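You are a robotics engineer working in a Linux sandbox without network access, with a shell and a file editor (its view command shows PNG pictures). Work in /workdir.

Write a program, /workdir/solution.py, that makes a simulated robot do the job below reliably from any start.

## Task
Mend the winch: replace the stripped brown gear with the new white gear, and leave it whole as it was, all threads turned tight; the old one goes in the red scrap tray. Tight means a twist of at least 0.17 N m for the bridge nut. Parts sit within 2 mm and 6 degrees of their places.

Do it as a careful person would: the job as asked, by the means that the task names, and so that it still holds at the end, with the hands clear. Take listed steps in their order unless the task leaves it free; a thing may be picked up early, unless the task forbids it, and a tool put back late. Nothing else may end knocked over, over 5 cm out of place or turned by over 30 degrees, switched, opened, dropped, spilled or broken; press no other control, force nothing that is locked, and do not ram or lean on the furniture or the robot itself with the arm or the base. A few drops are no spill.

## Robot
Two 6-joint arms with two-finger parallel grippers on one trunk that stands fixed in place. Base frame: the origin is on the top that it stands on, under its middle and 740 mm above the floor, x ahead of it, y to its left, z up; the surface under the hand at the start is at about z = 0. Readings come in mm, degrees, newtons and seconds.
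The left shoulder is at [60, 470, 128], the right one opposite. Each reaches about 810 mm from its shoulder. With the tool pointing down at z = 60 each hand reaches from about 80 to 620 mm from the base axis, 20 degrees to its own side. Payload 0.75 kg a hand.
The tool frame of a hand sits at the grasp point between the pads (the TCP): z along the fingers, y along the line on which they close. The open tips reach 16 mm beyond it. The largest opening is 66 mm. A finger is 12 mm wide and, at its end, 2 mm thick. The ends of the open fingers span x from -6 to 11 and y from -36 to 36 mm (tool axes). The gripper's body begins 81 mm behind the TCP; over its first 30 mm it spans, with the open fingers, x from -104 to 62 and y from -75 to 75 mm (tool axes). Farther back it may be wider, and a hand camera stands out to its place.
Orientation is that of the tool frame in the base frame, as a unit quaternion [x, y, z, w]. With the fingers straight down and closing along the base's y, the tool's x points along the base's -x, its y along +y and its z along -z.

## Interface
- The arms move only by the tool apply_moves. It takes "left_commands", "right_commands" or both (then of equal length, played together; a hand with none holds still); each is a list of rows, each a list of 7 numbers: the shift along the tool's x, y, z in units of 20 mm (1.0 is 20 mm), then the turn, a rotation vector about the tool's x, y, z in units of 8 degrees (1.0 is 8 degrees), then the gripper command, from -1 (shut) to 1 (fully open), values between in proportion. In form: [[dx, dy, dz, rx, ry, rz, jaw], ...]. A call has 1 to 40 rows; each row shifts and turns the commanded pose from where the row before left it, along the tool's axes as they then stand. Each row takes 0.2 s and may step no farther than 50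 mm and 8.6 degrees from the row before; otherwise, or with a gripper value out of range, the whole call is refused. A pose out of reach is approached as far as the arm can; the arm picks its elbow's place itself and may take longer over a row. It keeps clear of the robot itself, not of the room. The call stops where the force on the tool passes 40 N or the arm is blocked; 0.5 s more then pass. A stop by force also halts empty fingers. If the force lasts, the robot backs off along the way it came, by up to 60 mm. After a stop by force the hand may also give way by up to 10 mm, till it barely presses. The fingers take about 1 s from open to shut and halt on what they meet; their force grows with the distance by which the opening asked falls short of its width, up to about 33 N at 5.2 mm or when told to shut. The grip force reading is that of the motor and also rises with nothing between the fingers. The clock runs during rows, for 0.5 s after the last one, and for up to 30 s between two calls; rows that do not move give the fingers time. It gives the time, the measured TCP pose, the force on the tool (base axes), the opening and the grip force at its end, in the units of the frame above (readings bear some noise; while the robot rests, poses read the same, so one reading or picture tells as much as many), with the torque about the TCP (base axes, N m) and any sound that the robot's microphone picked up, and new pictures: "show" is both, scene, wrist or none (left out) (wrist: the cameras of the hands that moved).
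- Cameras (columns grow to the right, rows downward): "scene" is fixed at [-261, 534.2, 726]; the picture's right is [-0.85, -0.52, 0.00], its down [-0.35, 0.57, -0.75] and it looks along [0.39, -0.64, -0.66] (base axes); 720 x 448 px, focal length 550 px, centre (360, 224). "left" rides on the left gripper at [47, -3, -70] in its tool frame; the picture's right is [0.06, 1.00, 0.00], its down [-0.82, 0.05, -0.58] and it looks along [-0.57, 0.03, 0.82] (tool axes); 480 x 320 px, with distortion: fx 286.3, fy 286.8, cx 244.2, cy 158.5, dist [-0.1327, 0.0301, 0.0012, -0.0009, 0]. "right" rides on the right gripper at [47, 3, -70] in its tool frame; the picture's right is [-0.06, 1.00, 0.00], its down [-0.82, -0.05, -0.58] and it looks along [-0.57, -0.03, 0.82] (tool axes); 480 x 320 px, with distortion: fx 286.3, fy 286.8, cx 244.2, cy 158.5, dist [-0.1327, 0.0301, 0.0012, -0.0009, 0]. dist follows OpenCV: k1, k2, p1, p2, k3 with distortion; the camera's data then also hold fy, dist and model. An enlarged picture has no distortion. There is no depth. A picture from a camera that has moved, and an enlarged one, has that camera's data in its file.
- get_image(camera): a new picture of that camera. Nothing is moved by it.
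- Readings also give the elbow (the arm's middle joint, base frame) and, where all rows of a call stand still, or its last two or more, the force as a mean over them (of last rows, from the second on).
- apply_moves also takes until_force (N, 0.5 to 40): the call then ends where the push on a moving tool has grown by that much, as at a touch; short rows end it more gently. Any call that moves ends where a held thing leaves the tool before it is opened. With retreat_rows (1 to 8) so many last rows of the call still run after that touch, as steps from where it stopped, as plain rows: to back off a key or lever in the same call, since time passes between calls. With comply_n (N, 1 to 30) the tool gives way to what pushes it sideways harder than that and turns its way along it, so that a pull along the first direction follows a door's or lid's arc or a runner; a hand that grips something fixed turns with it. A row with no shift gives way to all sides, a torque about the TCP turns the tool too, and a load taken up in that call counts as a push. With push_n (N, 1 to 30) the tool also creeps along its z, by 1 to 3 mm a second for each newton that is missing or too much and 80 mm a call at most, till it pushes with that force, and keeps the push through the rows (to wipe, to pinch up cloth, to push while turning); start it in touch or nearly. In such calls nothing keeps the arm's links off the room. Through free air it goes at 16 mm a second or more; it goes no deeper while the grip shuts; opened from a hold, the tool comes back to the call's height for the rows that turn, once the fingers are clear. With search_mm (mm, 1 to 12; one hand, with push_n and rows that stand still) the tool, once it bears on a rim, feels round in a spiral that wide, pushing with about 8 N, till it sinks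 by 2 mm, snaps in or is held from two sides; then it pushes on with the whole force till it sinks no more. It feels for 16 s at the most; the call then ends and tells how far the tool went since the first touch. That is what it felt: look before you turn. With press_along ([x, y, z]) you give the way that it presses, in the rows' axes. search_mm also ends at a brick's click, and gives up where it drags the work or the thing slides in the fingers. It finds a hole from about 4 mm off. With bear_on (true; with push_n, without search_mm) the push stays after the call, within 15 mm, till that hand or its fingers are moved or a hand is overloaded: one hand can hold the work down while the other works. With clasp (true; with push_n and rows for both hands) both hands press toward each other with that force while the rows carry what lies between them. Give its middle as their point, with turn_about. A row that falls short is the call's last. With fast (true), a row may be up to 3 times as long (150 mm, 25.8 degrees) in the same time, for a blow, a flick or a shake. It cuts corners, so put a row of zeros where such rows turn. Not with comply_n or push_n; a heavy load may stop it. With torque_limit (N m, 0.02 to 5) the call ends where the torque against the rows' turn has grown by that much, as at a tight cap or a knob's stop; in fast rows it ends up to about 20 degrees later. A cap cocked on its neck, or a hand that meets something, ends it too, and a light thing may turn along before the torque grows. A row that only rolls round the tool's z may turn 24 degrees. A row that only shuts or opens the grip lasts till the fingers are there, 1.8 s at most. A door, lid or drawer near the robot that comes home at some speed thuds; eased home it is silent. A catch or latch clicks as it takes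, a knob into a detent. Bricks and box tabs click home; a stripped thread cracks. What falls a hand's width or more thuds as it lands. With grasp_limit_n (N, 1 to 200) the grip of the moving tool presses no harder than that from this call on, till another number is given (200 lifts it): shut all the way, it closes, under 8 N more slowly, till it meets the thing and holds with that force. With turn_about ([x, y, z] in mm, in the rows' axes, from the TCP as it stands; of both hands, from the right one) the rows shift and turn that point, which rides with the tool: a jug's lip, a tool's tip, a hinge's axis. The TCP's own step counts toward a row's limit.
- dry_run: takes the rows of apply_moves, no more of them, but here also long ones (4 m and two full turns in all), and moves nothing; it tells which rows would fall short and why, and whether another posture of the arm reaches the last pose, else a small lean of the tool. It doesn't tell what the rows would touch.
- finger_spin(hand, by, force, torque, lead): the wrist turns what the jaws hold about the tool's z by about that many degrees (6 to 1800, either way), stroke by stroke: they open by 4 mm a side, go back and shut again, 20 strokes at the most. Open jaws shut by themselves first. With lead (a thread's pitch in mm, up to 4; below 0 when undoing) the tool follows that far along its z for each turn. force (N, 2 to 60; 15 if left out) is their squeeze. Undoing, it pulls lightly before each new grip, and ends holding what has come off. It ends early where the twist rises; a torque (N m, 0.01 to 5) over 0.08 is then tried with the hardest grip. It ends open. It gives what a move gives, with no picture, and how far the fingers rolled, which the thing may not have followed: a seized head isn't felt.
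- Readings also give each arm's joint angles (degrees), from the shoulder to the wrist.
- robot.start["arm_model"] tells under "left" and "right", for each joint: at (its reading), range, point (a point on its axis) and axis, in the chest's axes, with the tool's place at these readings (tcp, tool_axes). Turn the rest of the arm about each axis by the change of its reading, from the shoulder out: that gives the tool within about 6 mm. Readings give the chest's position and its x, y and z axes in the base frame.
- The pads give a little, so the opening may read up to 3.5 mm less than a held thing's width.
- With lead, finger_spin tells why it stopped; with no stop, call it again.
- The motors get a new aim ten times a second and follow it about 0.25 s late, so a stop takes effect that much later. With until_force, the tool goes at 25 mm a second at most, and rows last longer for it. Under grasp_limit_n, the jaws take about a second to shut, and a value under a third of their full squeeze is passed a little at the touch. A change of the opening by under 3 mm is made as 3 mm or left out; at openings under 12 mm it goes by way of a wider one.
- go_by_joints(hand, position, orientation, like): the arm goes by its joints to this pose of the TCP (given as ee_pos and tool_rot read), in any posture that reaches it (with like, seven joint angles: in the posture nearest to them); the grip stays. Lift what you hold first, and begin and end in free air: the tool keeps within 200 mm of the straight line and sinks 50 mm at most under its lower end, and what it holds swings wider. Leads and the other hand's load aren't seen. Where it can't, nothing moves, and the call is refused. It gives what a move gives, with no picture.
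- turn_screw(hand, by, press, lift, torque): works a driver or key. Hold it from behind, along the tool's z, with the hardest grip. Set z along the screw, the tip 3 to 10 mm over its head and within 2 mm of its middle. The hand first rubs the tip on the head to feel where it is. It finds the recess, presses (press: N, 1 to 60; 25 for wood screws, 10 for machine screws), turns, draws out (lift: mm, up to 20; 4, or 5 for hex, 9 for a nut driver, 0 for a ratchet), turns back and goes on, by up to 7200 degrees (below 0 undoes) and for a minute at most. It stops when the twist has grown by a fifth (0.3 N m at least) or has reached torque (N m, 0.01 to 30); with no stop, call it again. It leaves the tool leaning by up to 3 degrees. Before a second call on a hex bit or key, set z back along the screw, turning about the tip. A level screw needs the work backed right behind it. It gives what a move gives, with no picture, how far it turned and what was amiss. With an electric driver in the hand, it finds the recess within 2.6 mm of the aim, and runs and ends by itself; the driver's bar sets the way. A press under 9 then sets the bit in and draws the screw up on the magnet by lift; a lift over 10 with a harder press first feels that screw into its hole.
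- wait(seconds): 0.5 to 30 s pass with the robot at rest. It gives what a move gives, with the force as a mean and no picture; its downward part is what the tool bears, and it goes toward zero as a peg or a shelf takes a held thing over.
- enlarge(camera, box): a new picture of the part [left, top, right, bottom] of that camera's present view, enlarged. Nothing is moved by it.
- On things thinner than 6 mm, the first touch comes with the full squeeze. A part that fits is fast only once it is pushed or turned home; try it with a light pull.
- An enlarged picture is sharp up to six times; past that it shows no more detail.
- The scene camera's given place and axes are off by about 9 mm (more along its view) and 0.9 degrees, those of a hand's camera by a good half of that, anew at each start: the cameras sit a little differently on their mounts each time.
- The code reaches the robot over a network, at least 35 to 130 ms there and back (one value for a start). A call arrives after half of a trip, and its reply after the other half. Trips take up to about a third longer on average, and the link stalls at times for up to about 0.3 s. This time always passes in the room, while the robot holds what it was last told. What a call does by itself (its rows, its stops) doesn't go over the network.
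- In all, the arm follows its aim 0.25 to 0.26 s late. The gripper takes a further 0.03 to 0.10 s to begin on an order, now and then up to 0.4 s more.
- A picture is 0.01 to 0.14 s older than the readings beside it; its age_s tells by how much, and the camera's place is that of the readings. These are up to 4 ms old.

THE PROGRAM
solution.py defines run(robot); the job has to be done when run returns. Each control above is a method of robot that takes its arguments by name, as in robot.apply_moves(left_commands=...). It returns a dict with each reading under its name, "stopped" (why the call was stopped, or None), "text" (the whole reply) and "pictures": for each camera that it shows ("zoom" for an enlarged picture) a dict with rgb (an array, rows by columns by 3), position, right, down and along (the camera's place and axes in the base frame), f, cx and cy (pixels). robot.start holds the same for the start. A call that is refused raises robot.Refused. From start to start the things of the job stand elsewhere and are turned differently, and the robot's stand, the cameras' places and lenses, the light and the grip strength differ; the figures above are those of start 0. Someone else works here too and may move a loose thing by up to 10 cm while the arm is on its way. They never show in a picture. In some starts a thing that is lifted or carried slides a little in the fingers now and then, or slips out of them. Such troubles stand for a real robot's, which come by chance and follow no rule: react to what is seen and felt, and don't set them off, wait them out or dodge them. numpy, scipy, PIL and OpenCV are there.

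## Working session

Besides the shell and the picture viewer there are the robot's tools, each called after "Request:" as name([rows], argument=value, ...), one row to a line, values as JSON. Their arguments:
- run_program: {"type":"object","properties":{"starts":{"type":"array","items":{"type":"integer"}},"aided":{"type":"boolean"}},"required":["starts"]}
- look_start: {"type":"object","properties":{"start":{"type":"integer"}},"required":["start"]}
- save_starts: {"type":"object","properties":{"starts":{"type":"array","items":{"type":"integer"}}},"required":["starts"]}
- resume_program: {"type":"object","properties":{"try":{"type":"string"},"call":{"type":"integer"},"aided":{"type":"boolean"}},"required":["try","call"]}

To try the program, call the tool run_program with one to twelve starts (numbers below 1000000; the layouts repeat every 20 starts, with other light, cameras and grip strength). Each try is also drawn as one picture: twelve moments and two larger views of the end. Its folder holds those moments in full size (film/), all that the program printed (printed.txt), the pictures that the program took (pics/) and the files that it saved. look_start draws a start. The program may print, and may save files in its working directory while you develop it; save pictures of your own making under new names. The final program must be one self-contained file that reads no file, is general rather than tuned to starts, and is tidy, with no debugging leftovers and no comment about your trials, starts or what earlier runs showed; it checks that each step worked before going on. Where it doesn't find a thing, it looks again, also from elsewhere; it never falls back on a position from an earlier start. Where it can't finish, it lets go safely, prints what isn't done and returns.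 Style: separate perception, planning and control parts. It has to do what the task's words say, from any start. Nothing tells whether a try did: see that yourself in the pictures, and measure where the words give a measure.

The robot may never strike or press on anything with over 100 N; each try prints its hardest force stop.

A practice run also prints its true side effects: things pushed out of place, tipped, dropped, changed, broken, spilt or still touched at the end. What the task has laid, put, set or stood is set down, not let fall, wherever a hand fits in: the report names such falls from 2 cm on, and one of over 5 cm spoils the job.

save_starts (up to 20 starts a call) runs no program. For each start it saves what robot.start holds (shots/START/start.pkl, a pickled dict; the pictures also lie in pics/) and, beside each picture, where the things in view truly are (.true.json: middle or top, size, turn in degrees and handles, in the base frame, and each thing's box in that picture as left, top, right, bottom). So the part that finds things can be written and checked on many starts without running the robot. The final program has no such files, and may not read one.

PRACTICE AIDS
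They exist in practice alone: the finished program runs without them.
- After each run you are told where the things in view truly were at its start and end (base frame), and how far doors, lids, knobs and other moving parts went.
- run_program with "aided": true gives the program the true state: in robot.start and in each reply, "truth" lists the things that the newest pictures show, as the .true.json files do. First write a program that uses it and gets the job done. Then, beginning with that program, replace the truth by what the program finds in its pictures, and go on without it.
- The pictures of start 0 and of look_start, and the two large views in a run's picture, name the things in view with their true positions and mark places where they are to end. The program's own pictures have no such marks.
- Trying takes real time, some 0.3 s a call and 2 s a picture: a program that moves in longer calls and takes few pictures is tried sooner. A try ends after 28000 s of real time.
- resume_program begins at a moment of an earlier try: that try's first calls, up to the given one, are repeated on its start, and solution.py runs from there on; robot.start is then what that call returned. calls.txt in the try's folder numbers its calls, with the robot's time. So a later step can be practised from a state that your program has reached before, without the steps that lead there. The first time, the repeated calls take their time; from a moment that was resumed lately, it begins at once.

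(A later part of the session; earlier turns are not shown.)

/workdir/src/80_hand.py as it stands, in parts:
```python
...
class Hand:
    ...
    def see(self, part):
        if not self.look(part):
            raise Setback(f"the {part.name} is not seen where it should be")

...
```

```bash
cd /workdir; for r in runs/037*; do echo "# $(basename $r)"; grep -E "^DROP|SETBACK|RESULT" $r/log.txt | grep -v "slipped out$" | sed -E 's/ +/ /g; s/the //g; s/([0-9])\.[0-9]?([], ])/\1\2/g; s/^DROP off ([a-z]+).*/D \1/; s/RESULT.*/ok/; s/SETBACK //; s/ where it should be//' | uniq -c | sed -E 's/^ +1 //; s/^ +//' | paste -sd'|' | cut -c1-800; done
```

```text
# 037_start160
D drum|ok|D near|2 near nut is not seen|ok|D bridge|ok|D bridge|bridge slipped out of fingers|ok|D red|7 right arm does not get there|step with red gear does not work|3 right arm does not get there
# 037_start161
D drum|drum is not seen|ok|D near|near nut is not seen|ok|D bridge|2 bridge is not seen|bridge is not found|bridge is not seen|hand meets something|2 right arm does not get there|bridge is not found|right arm does not get there|bridge is not found|step with bridge does not work
# 037_start162
D drum|ok|D near|14 left arm does not get there|step with near nut does not work|3 left arm does not get there
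# 037_start163
D drum|drum is not seen|ok|D near|fingers meet something at near nut|near nut is not seen|ok|D bridge|ok|D bridge|ok|D red|ok|D red|ok|green gear does not come to stand where it should|green gear is not seen|D green|ok|D green|ok|hand does not come to rest on its mark|D white|ok|D white|ok
# 037_start164
D drum|drum is not seen|hand meets something|ok|D near|fingers meet something at near nut|near nut is not seen|ok|bridge slipped out of fingers|D bridge|ok|D bridge|2 bridge slipped out of fingers|ok|D red|red gear is not seen|ok|D red|ok|D green|ok|green gear slipped out of fingers|D green|ok|D white|3 right arm does not get there|ok|D white|hand does not come to rest on its mark|ok
# 037_start165
D drum|drum is not seen|ok|fingers do not close on far nut|far nut is not seen|D near|left arm does not get there|right arm does not get there|2 left arm does not get there|near nut is not found|2 left arm does not get there|right arm does not get there|2 left arm does not get there|near nut is not found|12 left arm does not get there|step with near nut does not work|3 left arm does not get there
```

```bash
cd /workdir; for s in 160 162 165 164; do echo "# $s"; grep -E "out of reach|STOP|stopped in" runs/037_start$s/log.txt | grep -E "out of reach|blocked|40 N \(" | sed -E 's/lag.*(out of reach[^(]*|stopped in)//; s/ +/ /g; s/the //g' | cut -c1-170 | head -3; done; python3 - <<'E'
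import cv2,numpy as np
I=[cv2.imread(f'/workdir/runs/037_start{s}/film.png')[600:,:640] for s in(160,161,162,165)]
cv2.imwrite('/workdir/pics/m.png',np.vstack([np.hstack(I[:2]),np.hstack(I[2:])]))
E
```

```text
# 160
 [934] r tool [ 98.7 -97.9 148. ] tilt [ 4.1 -4.8] yaw -102.8 (row 11: joint 6 at its end (1 is at shoulder); short by 1.0 mm and 6.0 degrees)
 [939] r tool [102.1 -90.5 158.3] tilt [ 7.1 -6.3] yaw -102.1 (row 7: joint 6 at its end (1 is at shoulder); short by 2.0 mm and 3.0 degrees)
 [945] r tool [105.2 -86.1 164.1] tilt [ 8.4 -6.9] yaw -101.9 (row 8: joint 6 at its end (1 is at shoulder); short by 2.0 mm and 5.0 degrees)
# 162
 [518] l tool [125.4 -50.3 150.5] tilt [ 7.4 29.9] yaw -13.5 (row 28: joint 5 at its end (1 is at shoulder); short by 1.0 mm and 3.0 degrees)
 [522] l tool [198.2 -38.6 138.8] tilt [10.5 4. ] yaw -85.1 row 22 (left hand): force on tool passed its limit at 40 N (readings are from after stop); commanded pose is n
# 165
 [680] l tool [ 98.6 -94.5 146.1] tilt [ 0.4 -0.2] yaw -106.9 (row 15: arm is stretched; short by 8.0 mm and 1.0 degrees)
 [681] l tool [ 97.8 -94. 149.8] tilt [ 0.2 -0.3] yaw -107.2 (row 2: arm is stretched; short by 4.0 mm and 0.0 degrees)
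 [695] r tool [-137.4 -41.9 153.8] tilt [19.6 -3.5] yaw 79.4 (row 17: arm would meet robot's body; short by 3.0 mm and 0.0 degrees)
# 164
 [1659] r tool [209.7 -51.4 123. ] tilt [-34.1 12.1] yaw 70.8 (row 3: joint 5 at its end (1 is at shoulder); short by 27.0 mm and 0.0 degrees)
 [1660] r tool [210. -51.3 129. ] tilt [-33.2 11.8] yaw 70.4 (row 1: joint 5 at its end (1 is at shoulder); short by 25.0 mm and 1.0 degrees)
 [1662] r tool [210.3 -50.8 136. ] tilt [-32. 11.4] yaw 70.5 (row 4: joint 5 at its end (1 is at shoulder); short by 6.0 mm and 0.0 degrees)
```

View /workdir/pics/m.png

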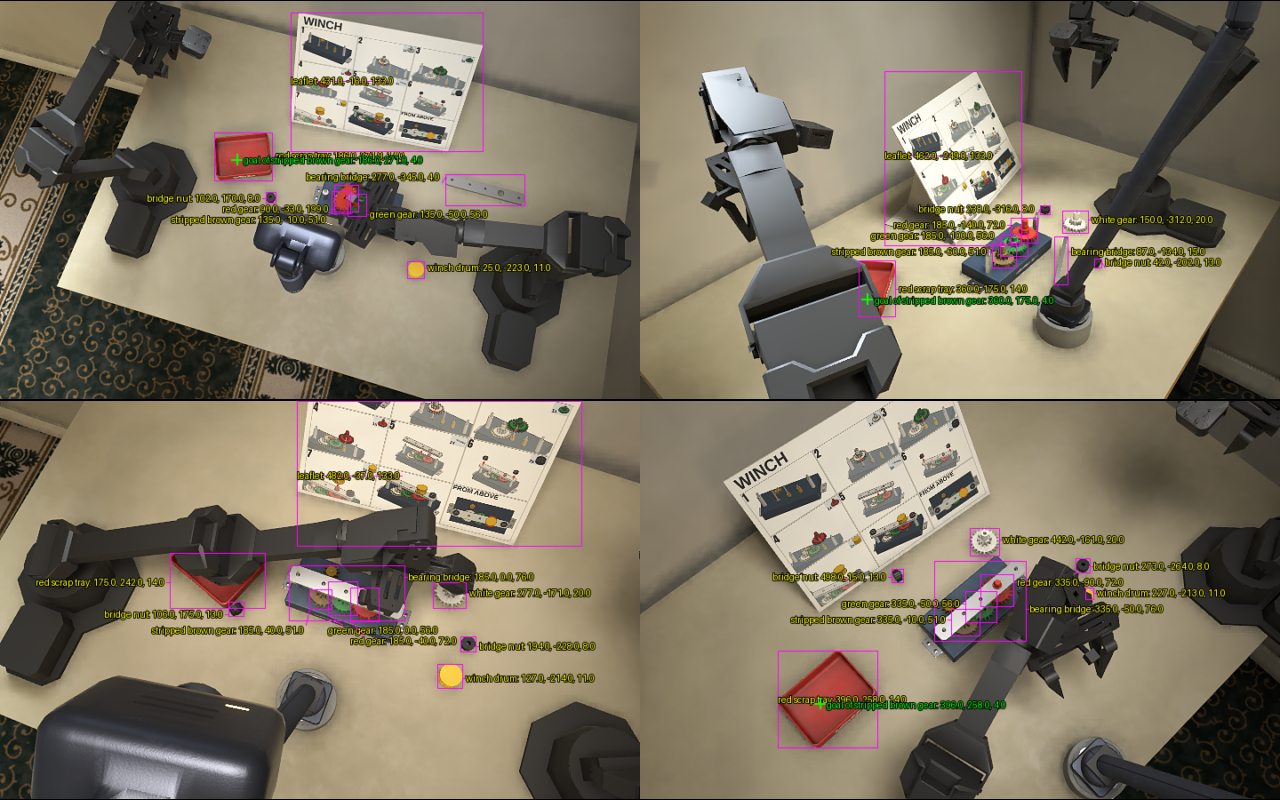

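```bash
cd /workdir; ls; wc -l src/*; cat dev/build.sh
```

```text
__pycache__
dev
pics
runs
shots
solution.py
src
start0
   93 src/10_geometry.py
  123 src/20_shapes.py
  155 src/25_model.py
  214 src/30_vision.py
  181 src/40_plan.py
  230 src/50_world.py
  185 src/60_planning.py
  285 src/70_arm.py
  316 src/80_hand.py
  165 src/90_job.py
 1947 total
#!/bin/bash
# usage: build.sh [tail.py ...]
cd /workdir; cat src/[0-9]*.py "$@" > solution.py; python3 -m py_compile solution.py && wc -l solution.py
```

```bash
cd /workdir; cat src/60_planning* src/70_arm*
```

```text
# ============================================================================
# Planning: which arm, which way round, and where to put things
# ============================================================================

CRUISE, HIGH, PLAY = 148.0, 320.0, 22.0
MAST, MAST_GAP = np.array([-45.0, 0.0]), 175.0
ROLLS, PITCHES = (-30.0, 30.0), (-45.0, 35.0)


class Setback(Exception):
    """A step did not work, and may be tried again."""


def arms_for(arms, *frames):
    """The arms that can carry something over all these places, the one that stretches least first."""
    def stretch(arm, position):
        return arm.stretch(fingers_down(above(position, CRUISE), arm.heading(position)))

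    stretches = {arm: max(stretch(arm, frame[:3, 3]) for frame in frames) for arm in arms}
    return sorted((arm for arm in arms if stretches[arm] < arm.STRETCH), key=stretches.get)


def lookout(arm, aside=400, ahead=230):
    """A pose high over the arm's own side, from which its camera looks across the table."""
    side = np.sign(arm.kinematics.shoulder[1])
    return fingers_down((ahead, side * aside, HIGH), -90 * side)


def route(arm, target):
    """Poses that lead up, over all that stands on the table, upright round the mast, and down to target."""
    def over(frame, point):
        return shifted(frame, point - frame[:3, 3])

    tool, shares = arm.tool, np.linspace(0, 1, 5)[:, None]
    start, end = (above(frame[:3, 3], max(frame[2, 3], CRUISE)) for frame in (tool, target))
    first, last = (np.r_[arm.roll_at(frame), angles_of(frame)[1:]] for frame in (tool, target))
    points, angles = start + shares * (end - start), first + shares * (last - first)
    offsets = (points[:, :2] - MAST) @ [1, 1j]
    if np.linalg.norm(end - start) + np.abs(last - first).sum() > 90:
        angles[np.abs(offsets) < MAST_GAP + 60, 1:] = 0
        if np.abs(offsets).min() < MAST_GAP:
            offsets = np.maximum(np.abs(offsets), MAST_GAP) * np.exp(1j * np.linspace(*np.angle(offsets[[0, -1]]), 5))
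            points[:, :2] = MAST + np.c_[offsets.real, offsets.imag]
    poses = [fingers_down(point, arm.heading(point) + roll, *lean) for point, (roll, *lean) in zip(points, angles)]
    return [over(tool, start), over(tool, points[0]), *poses, over(target, points[-1]), over(target, end), target]


class Grasp:
    """A way to take hold of a part, with the fingers at a slant to its axis and the camera looking toward yaw.

    along shifts the fingers on a long part, and play is how much wider they open than it is.
    Slanting fingers take a part that has fallen over across its breadth, and rise to keep their tips free.
    """

    def __init__(self, part, yaw, slant=0.0, along=0.0, play=PLAY):
        across = bool(slant) and not part.standing
        self.part, self.width = part, part.breadth if across else part.width
        lean = turn(unit(np.cross(EZ, part.frame[:3, 2])) * tilt_of(part.frame) * (not part.standing))
        self.axes = pose(rotation=lean) @ fingers_down((0, 0, 0), yaw, 0, slant)
        self.point = part.middle if across else np.array([0, along, part.tips])
        self.reach, self.rise, self.opening = TIP[2] - 5 * bool(slant), 0.0, self.width + play
        self.depth = 8 + (part.breadth / 2 + 5 if across else part.height - part.tips + 10 * bool(slant))
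        if slant or not part.standing:
            tips = carry(self.tool(), [(x, y * self.opening / 2, TIP[2]) for x in (-6, 11) for y in (-1, 1)])
            floor = part.footing(part.frame)[2, 3] + max(1.5, (part.tips - 3) * part.standing)
            self.rise = max(floor - tips[:, 2].min(), 0)

    def tool(self, back=0.0):
        """The tool's pose, that far back along the fingers."""
        place = carry(self.part.frame, self.point) + self.rise * EZ
        return shifted(self.axes, place) @ pose((0, 0, -self.reach - back))


class Planner:
    """Chooses how one arm handles one part, clear of all else that is known."""

    def __init__(self, world, arm, part):
        self.world, self.arm, self.part, self.relief = world, arm, part, world.relief(part)
        self.heights = cv2.GaussianBlur(cv2.dilate(self.relief, np.ones((3, 3))), (0, 0), 0.8)
        self.heights = np.maximum(self.heights, 3.5 * (25 - world.tall_gap))

    def awkwardness(self, tool, opening=None):
        """A cost for a pose of the open hand: how deep it goes into things or the mast, and the arm's strain."""
        points = carry(tool, hand_points(min(opening or self.part.width + PLAY, self.arm.OPEN)))
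        clash = (cell_values(self.heights, points) - points[:, 2]).max()
        return max(clash, 0) + 7 * max(mast_depth(points), 0) + self.arm.strain(tool)

    def yaws(self, frame, on_pins=False):
        """The ways that the camera may look at the part: along the bridge or the row of pins, or else any way."""
        if self.part.length or (on_pins and not self.part.threaded):
            return yaw_of(frame) + np.array([90, -90])
        return self.arm.heading(frame[:3, 3]) + np.arange(-165, 181, 15)

    def grasp(self, goal=None):
        """The best way to take hold of the part, which is to go to goal. Ways that have failed are shunned."""
        part, options = self.part, []
        slants = [0] if part.fitted or part.length else [0, -34, 34] if part.standing else np.arange(-170, 180, 10)
        alongs = [0, -30, 30, -60, 60] if part.length and not part.fitted else [0]
        plays = [PLAY] if part.fitted else [PLAY, PLAY / 2]
        for way in itertools.product(self.yaws(part.frame, part.fitted), slants, alongs, plays):
            grasp, (_, slant, along, play) = Grasp(part, *way), way
            tool = grasp.tool()
            lean = angles_of(tool)[1:]
            if np.array_equal(lean, np.clip(lean, *np.transpose([ROLLS, PITCHES]))):
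                cost = self.awkwardness(tool, grasp.opening) + 0.1 * (np.abs(lean).sum() + abs(along))
                cost += 15 * bool(slant) + 0.5 * abs(slant - np.clip(slant, *PITCHES)) + grasp.rise + 4 * (play < PLAY)
                if part.length and goal is not None:
                    cost += 0.3 * self.arm.strain(goal @ inverse(part.frame) @ tool)
                misses = sum(np.linalg.norm(twist_between(tool, other)) < 28 for other in part.missed)
                options.append((cost + 15 * misses, cost, grasp))
        options = [option for option in options if option[1] < self.arm.TOO_HARD]
        if not options:
            raise Setback(f"the hand cannot get at the {part.name}")
        return min(options, key=lambda option: option[0])[2]

    def stroke(self):
        """The lowest and highest yaw between which the hand can turn a nut."""
        place = carry(self.world.seat(self.part), (0, 0, self.part.tips + TIP[2]))
        yaws = self.arm.heading(place) + np.arange(-160, 161, 10)
        costs = np.array([self.awkwardness(fingers_down(place, yaw)) for yaw in yaws])
        for steps in (24, 20, 16, 12, 8):
            worst = np.array([costs[first:first + steps + 1].max() for first in range(len(yaws) - steps)])
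            if worst.min() < costs.min() + 6:
                break
        return yaws[worst.argmin()], yaws[worst.argmin() + steps]

    def vantage(self, frame, yaws):
        """A pose with one of these yaws from which the hand's camera has a good view of a place."""
        ways = ((0, 40, CRUISE, 0), (0, 0, CRUISE, 8), (0, 0, CRUISE + 80, 16), (34, 0, 180, 20), (-20, 20, 170, 20))
        options = [(fingers_down(above(frame[:3, 3], 0), yaw, 0, pitch) @ pose((back, 0, -away)), cost)
                   for yaw in yaws for pitch, back, away, cost in ways]
        return min(options, key=lambda option: self.awkwardness(option[0]) + option[1])[0]

    def vantages(self, frame):
        """Up to three poses from which the hand's camera sees a place from different sides."""
        yaws, tools = self.yaws(frame), []
        while len(yaws) and len(tools) < 3:
            tools.append(self.vantage(frame, yaws))
            yaws = yaws[np.abs(wrapped(yaws - angles_of(tools[-1])[0])) > 40]
        return [tool for tool in tools if self.awkwardness(tool) < 30] or tools[:1]

    def holding(self, place, yaw):
        """The tool's pose that holds the part on this place, as upright as the hand can hold it."""
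        part = self.part
        own_yaw, roll, pitch = angles_of(place @ inverse(part.in_hand))
        tool = fingers_down((0, 0, 0), own_yaw if part.length else yaw, np.clip(roll, *ROLLS), np.clip(pitch, *PITCHES))
        return shifted(tool, place[:3, 3] - part.footing(tool @ part.in_hand)[:3, 3])

    def best_yaw(self, place, on_pins=False):
        """The best way round to hold the part on this place, and its cost."""
        options = [(self.awkwardness(self.holding(place, yaw)), yaw) for yaw in self.yaws(place, on_pins)]
        return min(options)[::-1]

    def resting_place(self, arms, near):
        """A free place on the table for the part that is held, in reach of all these arms.

        Unless the part is to change hands, it leaves free the strip in the middle where that can be done.
        """
        world, part, options = self.world, self.part, []
        gap = gaps_from(~world.bare | (self.relief > 0))
        spans = [np.linalg.norm(CELLS - arm.kinematics.shoulder[:2], axis=-1) for arm in arms]
        shortfalls = [(1, np.max(spans, 0) - 430), (10, 240 - np.min(spans, 0)), (10, 20 - CELLS[..., 0]),
                      (10, MAST_GAP + 15 - np.linalg.norm(CELLS - MAST, axis=-1)), (5, 140 - world.tall_gap),
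                      (6 * (part.tips < 20), 125 - gap_to(CELLS, world.winch, 200, 0))]
        cost = sum(weight * np.maximum(shortfall, 0) for weight, shortfall in shortfalls)
        cost += np.linalg.norm(CELLS - near[:2, 3], axis=-1) + 0.7 * np.max(spans, 0)
        for swing in range(-90, 91, 30) if part.length else [0]:
            yaw = yaw_of(world.winch) + swing
            spine = np.linspace(-0.5, 0.5, 11)[:, None] * part.length * turn(EZ * yaw)[:2, 1]
            room = np.min([cell_values(gap, CELLS + offset) for offset in spine], 0) - part.breadth / 2
            strip = 50 + part.breadth / 2 + abs(spine[0, 1]) - np.abs(CELLS[..., 1])
            total = cost + 6 * np.maximum(38 - room, 0) + 3 * np.maximum(strip, 0) * (len(arms) == 1) + abs(swing)
            total[(room < 12) | (np.max(spans, 0) > 540)] = np.inf
            for _ in range(2 if part.length else 6):
                cell = np.unravel_index(total.argmin(), total.shape)
                place = upright([*CELLS[cell], 0], yaw)
                if len(arms_for(arms, place)) == len(arms):
                    options.append((total[cell] + 10 * self.best_yaw(place)[1], place))
                total[np.linalg.norm(CELLS - CELLS[cell], axis=-1) < 25] = np.inf
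        total, place = min(options, key=lambda option: option[0], default=(np.inf, None))
        if total == np.inf:
            raise Setback(f"there is no room for the {part.name}")
        return place

# ============================================================================
# Control: one arm, from its joints to moves of its tool
# ============================================================================

def damped_solve(jacobian, twist):
    """The change of the joints that gives the tool this twist."""
    weights = np.array([1, 1, 1, 3, 3, 3])
    jacobian = jacobian * weights[:, None]
    return np.linalg.solve(jacobian.T @ jacobian + 0.01 * np.eye(6), jacobian.T @ (twist * weights))


def spaced(start, aims):
    """The poses, with more in between wherever a step would be too long for one row."""
    result = []
    for aim in aims:
        twist = twist_between(start, aim)
        count = int(max(np.linalg.norm(twist[:3]) / 48, np.linalg.norm(twist[3:]) / 8.3)) + 1
        result += [twisted(start, twist * (k + 1) / count) for k in range(count)]
        start = aim
    return result


class Kinematics:
    """Forward and inverse kinematics of an arm, in the poses that its motors read."""

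    JOINTS = [0, 1, 3, 4, 5, 6]

    def __init__(self, model, chest):
        self.rest = np.array(model["at"])[self.JOINTS]
        self.limits = np.array(model["range"])[self.JOINTS]
        self.points = np.array(model["point"])[self.JOINTS] + chest
        self.axes = unit(np.array(model["axis"])[self.JOINTS])
        self.tool = pose(model["tcp"] + chest, Rotation.from_matrix(np.transpose(model["tool_axes"])).as_matrix())
        self.shoulder, self.sense = self.points[1], np.sign(self.axes[0, 2])

    def forward(self, joints):
        """The tool's pose, and the twist that one degree of each joint gives it."""
        chain, points, axes = np.eye(4), [], []
        for point, axis, rotation in zip(self.points, self.axes, turn(self.axes * (joints - self.rest)[:, None])):
            points.append(carry(chain, point))
            axes.append(chain[:3, :3] @ axis)
            chain = chain @ pose(point - rotation @ point, rotation)
        tool = chain @ self.tool
        return tool, np.hstack([np.radians(np.cross(axes, tool[:3, 3] - np.array(points))), axes]).T

    def solve(self, target, joints):
        """Joint angles near the given ones that bring the tool nearest to target, and the miss in mm."""
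        for _ in range(25):
            tool, jacobian = self.forward(joints)
            miss = twist_between(tool, target)
            if np.linalg.norm(miss) < 0.05:
                break
            step = damped_solve(jacobian, miss)
            joints = np.clip(joints + step * min(1, 20 / np.abs(step).max()), *self.limits.T)
        return joints, float(np.linalg.norm(miss))

    def stretch(self, reading):
        wrist = carry(reading @ inverse(self.tool), self.points[4])
        return float(np.linalg.norm(wrist - self.shoulder))


class ReadingError:
    """Learns the twist from the tool's pose as read to its true pose, as a Gaussian process.

    It is the sum of joint offsets, a twist that is fixed in the room, one that is fixed in the tool,
    and local parts that fade over a distance.
    """

    JOINTS = np.array([1.2, 0.7, 0.7, 0.7, 0.7, 0.7])
    ROOM = np.diag([10, 10, 7, 2.5, 2.5, 4])
    TOOL = np.array([0.8, 0.8, 0.5, 0.4, 0.4, 0.1])
    LOCAL = ((200, np.diag([1.5, 1.5, 1.5, 0.4, 0.4, 0.4]) ** 2), (30, np.diag([0.5, 0.5, 0.5, 0.1, 0.1, 0.15]) ** 2))
    FLOOR = np.diag([0.2, 0.2, 0.25, 0.2, 0.2, 0.1]) ** 2

    def __init__(self):
        self.readings, self.bases = np.zeros((0, 4, 4)), np.zeros((0, 6, 18))
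        self.twists, self.weights, self.gram = np.zeros(0), np.zeros(0), np.zeros((0, 0))

    def basis(self, reading, jacobian):
        return np.hstack([jacobian * self.JOINTS, self.ROOM, np.kron(np.eye(2), reading[:3, :3]) * self.TOOL])

    def kernel(self, reading, jacobian):
        """The covariance of the twist at this reading with those that were seen, and with itself."""
        basis = self.basis(reading, jacobian)
        change = np.concatenate([self.readings, [reading]]) - reading
        gaps = np.hypot(np.linalg.norm(change[:, :3, 3], axis=1), 50 * np.linalg.norm(change[:, :3, :3], axis=(1, 2)))
        blocks = basis @ np.concatenate([self.bases, [basis]]).transpose(0, 2, 1)
        for length, size in self.LOCAL:
            blocks = blocks + np.exp(-gaps / length)[:, None, None] * size
        return blocks[:-1].transpose(1, 0, 2).reshape(6, -1), blocks[-1]

    def twist(self, reading, jacobian):
        return self.kernel(reading, jacobian)[0] @ self.weights

    def spread(self, reading, jacobian):
        across, own = self.kernel(reading, jacobian)
        return np.sqrt(np.diag(own - across @ np.linalg.solve(self.gram, across.T)))

    def learn(self, reading, jacobian, tool, covariance):
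        across, own = self.kernel(reading, jacobian)
        self.gram = np.block([[self.gram, across.T], [across, own + 2 * covariance + self.FLOOR]])
        self.readings = np.concatenate([self.readings, [reading]])
        self.bases = np.concatenate([self.bases, [self.basis(reading, jacobian)]])
        self.twists = np.r_[self.twists, twist_between(reading, tool)]
        self.weights = np.linalg.solve(self.gram, self.twists)


class Lag:
    """Learns the twist from the command to the reading, as a Kalman filter.

    Its state: a twist of the command that is fixed in the room, the sag of shoulder and elbow under their load,
    the friction by which each joint trails its command, and joint offsets that fade with the way gone.
    lead tells for each joint which way it last went, from -1 to 1.
    """

    FRICTION, LOAD_FRICTION = np.array([0.29, 0, 0.39, 0.11, 0.11, 0.27]), np.array([0, 0.088, 0, 0, 0, 0])
    OFFSET = np.array([0.1, 0.2, 0.25, 0.15, 0.2, 0.15])

    def __init__(self):
        self.state = np.r_[np.zeros(6), -0.15, -0.11, np.ones(6), np.zeros(6)]
        self.covariance = np.diag(np.r_[np.zeros(6), 0.02, 0.04, np.full(6, 0.15), self.OFFSET] ** 2)
        self.place = np.eye(4)

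    def band(self, jacobian):
        return self.FRICTION + self.LOAD_FRICTION * np.abs(jacobian[2])

    def basis(self, reading, jacobian, lead):
        room = np.eye(6)
        room[:3, 3:] = np.radians(np.cross(np.eye(3), reading[:3, 3])).T
        gone = np.linalg.norm(twist_between(self.place, reading) / [200, 200, 200, 120, 120, 120])
        fading = np.r_[np.ones(14), np.full(6, np.exp(-gone - 0.01))]
        sag, friction = (jacobian * jacobian[2])[:, 1:3], -jacobian * lead * self.band(jacobian)
        return np.hstack([room, sag, friction, jacobian]), fading

    def twist(self, reading, jacobian, lead):
        basis, fading = self.basis(reading, jacobian, lead)
        return basis @ (fading * self.state)

    def learn(self, reading, jacobian, lead, twist, doubt):
        """doubt tells for each joint how far it may have stuck, as a share of its friction."""
        basis, fading = self.basis(reading, jacobian, lead)
        state, covariance = fading * self.state, np.outer(fading, fading) * self.covariance
        covariance[14:, 14:] += np.diag((1 - fading[14:] ** 2) * self.OFFSET ** 2)
        noise = jacobian * (0.04 + doubt * self.band(jacobian))
        gain = np.linalg.solve(basis @ covariance @ basis.T + noise @ noise.T + 1e-3 * np.eye(6), basis @ covariance).T
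        self.state, self.covariance = state + gain @ (twist - basis @ state), covariance - gain @ basis @ covariance
        self.place = reading

    def anchor(self, reading, jacobian, lead):
        """The command is not known, and is counted from this reading from now on."""
        self.covariance[:6], self.covariance[:, :6] = 0, 0
        self.covariance[:6, :6] = np.diag([100, 100, 100, 10, 10, 10]) ** 2
        self.learn(reading, jacobian, lead, np.zeros(6), 1.0)


class Arm:
    """One arm. Targets and the tool's pose are true poses, as far as they are known."""

    OPEN, RUN_UP, STRETCH, TOO_HARD = 66.0, 1.0, 592.0, 100.0

    def __init__(self, robot, side):
        self.robot, self.side = robot, side
        self.kinematics = Kinematics(robot.start["arm_model"][side], np.array(robot.start["chest position"]))
        self.error, self.lag = ReadingError(), Lag()
        self.held, self.held_width, self.table_tone, self.calibrated = None, 0.0, None, False
        self.take(robot.start)
        self.aim, self.jaw, self.lead = self.reading, 1.0, np.zeros(6)
        self.lag.anchor(self.reading, self.jacobian, self.lead)
        self.mount = inverse(camera_pose(robot.start["pictures"][side])) @ self.reading

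    def take(self, reply):
        """Keep the readings of a reply."""
        name = self.side + "_"
        self.reply, self.stopped = reply, reply.get("stopped")
        self.reading = pose(reply[name + "ee_pos"], Rotation.from_quat(reply[name + "tool_rot"]).as_matrix())
        self.joints = np.array(reply[name + "joint angles"])[Kinematics.JOINTS]
        self.jacobian = self.kinematics.forward(self.joints)[1]
        self.force, self.moment = np.array(reply[name + "force"]), np.array(reply[name + "moment"])
        self.opening = reply[name + "gripper_width"]

    @property
    def tool(self):
        return twisted(self.reading, self.error.twist(self.reading, self.jacobian))

    def heading(self, position):
        """The direction from the shoulder to a place."""
        offset = position - self.kinematics.shoulder
        return float(np.degrees(np.arctan2(offset[1], offset[0])))

    def roll_at(self, tool):
        """How far the wrist is turned from its middle with the tool at this pose."""
        return wrapped(angles_of(tool)[0] - self.heading(tool[:3, 3]))

    def posture(self, target):
        """The reading at which the tool is truly at target, the joint angles there, and by how much they miss it."""
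        reading, joints = target, self.joints.copy()
        joints[[0, 3, 5]] = self.kinematics.sense * np.array([self.heading(target[:3, 3]), 0, -self.roll_at(target)])
        for _ in range(2):
            joints, miss = self.kinematics.solve(reading, joints)
            reading = twisted(target, -self.error.twist(reading, self.kinematics.forward(joints)[1]))
        return reading, joints, miss

    def stretch(self, target):
        """The distance from shoulder to wrist with the tool at target."""
        return self.kinematics.stretch(self.posture(target)[0])

    def strain(self, target):
        """A cost for a pose of the tool: the wrist far round or straight, the arm stretched, a joint near its end."""
        reading, joints, miss = self.posture(target)
        margin = np.abs(self.kinematics.limits - joints[:, None]).min()
        cost = 0.03 * abs(joints[5]) + max(self.kinematics.stretch(reading) - 580, 0) + 3 * max(25 - joints[4], 0)
        return cost + 5 * max(10 - margin, 0) + 5 * self.TOO_HARD * (miss > 3)

    def send(self, aims, rest=1, **options):
        """Command these poses, one a row. Tells whether the arm got to the end."""
        rows = []
        for aim in aims:
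            change, self.aim = inverse(self.aim) @ aim, aim
            rows.append([*map(float, change[:3, 3] / 20), *map(float, turn_of(change[:3, :3]) / 8), self.jaw])
        rows += [[0.0] * 6 + [self.jaw]] * rest
        arrived = True
        while rows and arrived:
            batch, rows = rows[:40], rows[40:]
            wanted = {key: value for key, value in options.items() if key != "show" or not rows}
            self.take(self.robot.apply_moves(**{self.side + "_commands": batch}, **wanted))
            arrived = not self.stopped and "out of reach" not in self.reply["text"]
        if not arrived:
            self.aim = self.reading
            self.lag.anchor(self.reading, self.jacobian, self.lead)
        if self.held and (self.opening < self.held_width - 7 or "left the tool" in self.reply["text"]):
            part, self.held = self.held, None
            foot = self.tool @ part.in_hand
            part.frame = upright(above(foot[:3, 3], 0), yaw_of(foot))
            raise Setback(f"the {part.name} slipped out of the fingers")
        return arrived

    def follow(self, legs, free=True, **options):
        """Go along straight legs, each a reading and the mm a row. Free moves teach the lag."""
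        here, joints, aims, run = self.reading, self.joints, [], np.zeros(6)
        for goal, step in legs:
            twist = twist_between(here, goal)
            count = int(max(np.linalg.norm(twist[:3]) / step, np.linalg.norm(twist[3:]) / min(6, step)) + 0.98)
            for _ in range(count):
                here = twisted(here, twist / count)
                jacobian = self.kinematics.forward(joints)[1]
                change = damped_solve(jacobian, twist / count)
                joints, run = joints + change, np.where(run * change > 0, run, 0) + change
                self.lead = np.clip(0.7 * self.lead + change / 0.08, -1, 1)
                aims.append(twisted(here, -self.lag.twist(here, jacobian, self.lead)))
        arrived = self.send(spaced(self.aim, aims), **options)
        if arrived and free:
            doubt = np.where(np.abs(run) < 0.6, 0.8, 0.15 if step < 10 else 0.5)
            self.lag.learn(self.reading, self.jacobian, self.lead, twist_between(self.aim, self.reading), doubt)
        return arrived

    def glide(self, *targets, step=35, **options):
        return self.follow([(self.posture(target)[0], step) for target in targets], **options)

    def settle(self, target, **options):
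        """Come down on target with a run-up in every joint, as small steps would stick and jump."""
        reading, joints, _ = self.posture(target)
        jacobian = self.kinematics.forward(joints)[1]
        rise = damped_solve(jacobian, np.r_[8 * EZ, np.zeros(3)])
        run_up = np.where(rise < -0.1, -1, 1) * np.maximum(np.abs(rise), self.RUN_UP)
        return self.follow([(twisted(reading, jacobian @ run_up), 30), (reading, 6)], **options)

    def set_jaws(self, opening, **options):
        self.jaw = float(np.clip(2 * opening / self.OPEN - 1, -1, 1))
        self.send([], rest=2, **options)

    def roll(self, angle, rise=0.0, step=22.0, **options):
        """Turn the wrist alone, counterclockwise as seen from above. Gives how far it went."""
        shares, before = np.linspace(0, 1, int(abs(angle) / step) + 2)[1:], self.joints[5]
        self.send([self.aim @ upright((0, 0, -rise * share), -angle * share) for share in shares], **options)
        return self.kinematics.sense * (before - self.joints[5])

    def picture(self):
        """The present picture of the hand's camera."""
        data = (self.reply.get("pictures") or {}).get(self.side)
        if data is None:
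            data = self.robot.get_image(camera=self.side)["pictures"][self.side]
        picture = Picture(data)
        picture.cover([carry(self.mount, lump) for lump in finger_bulk(self.opening)])
        return picture
```

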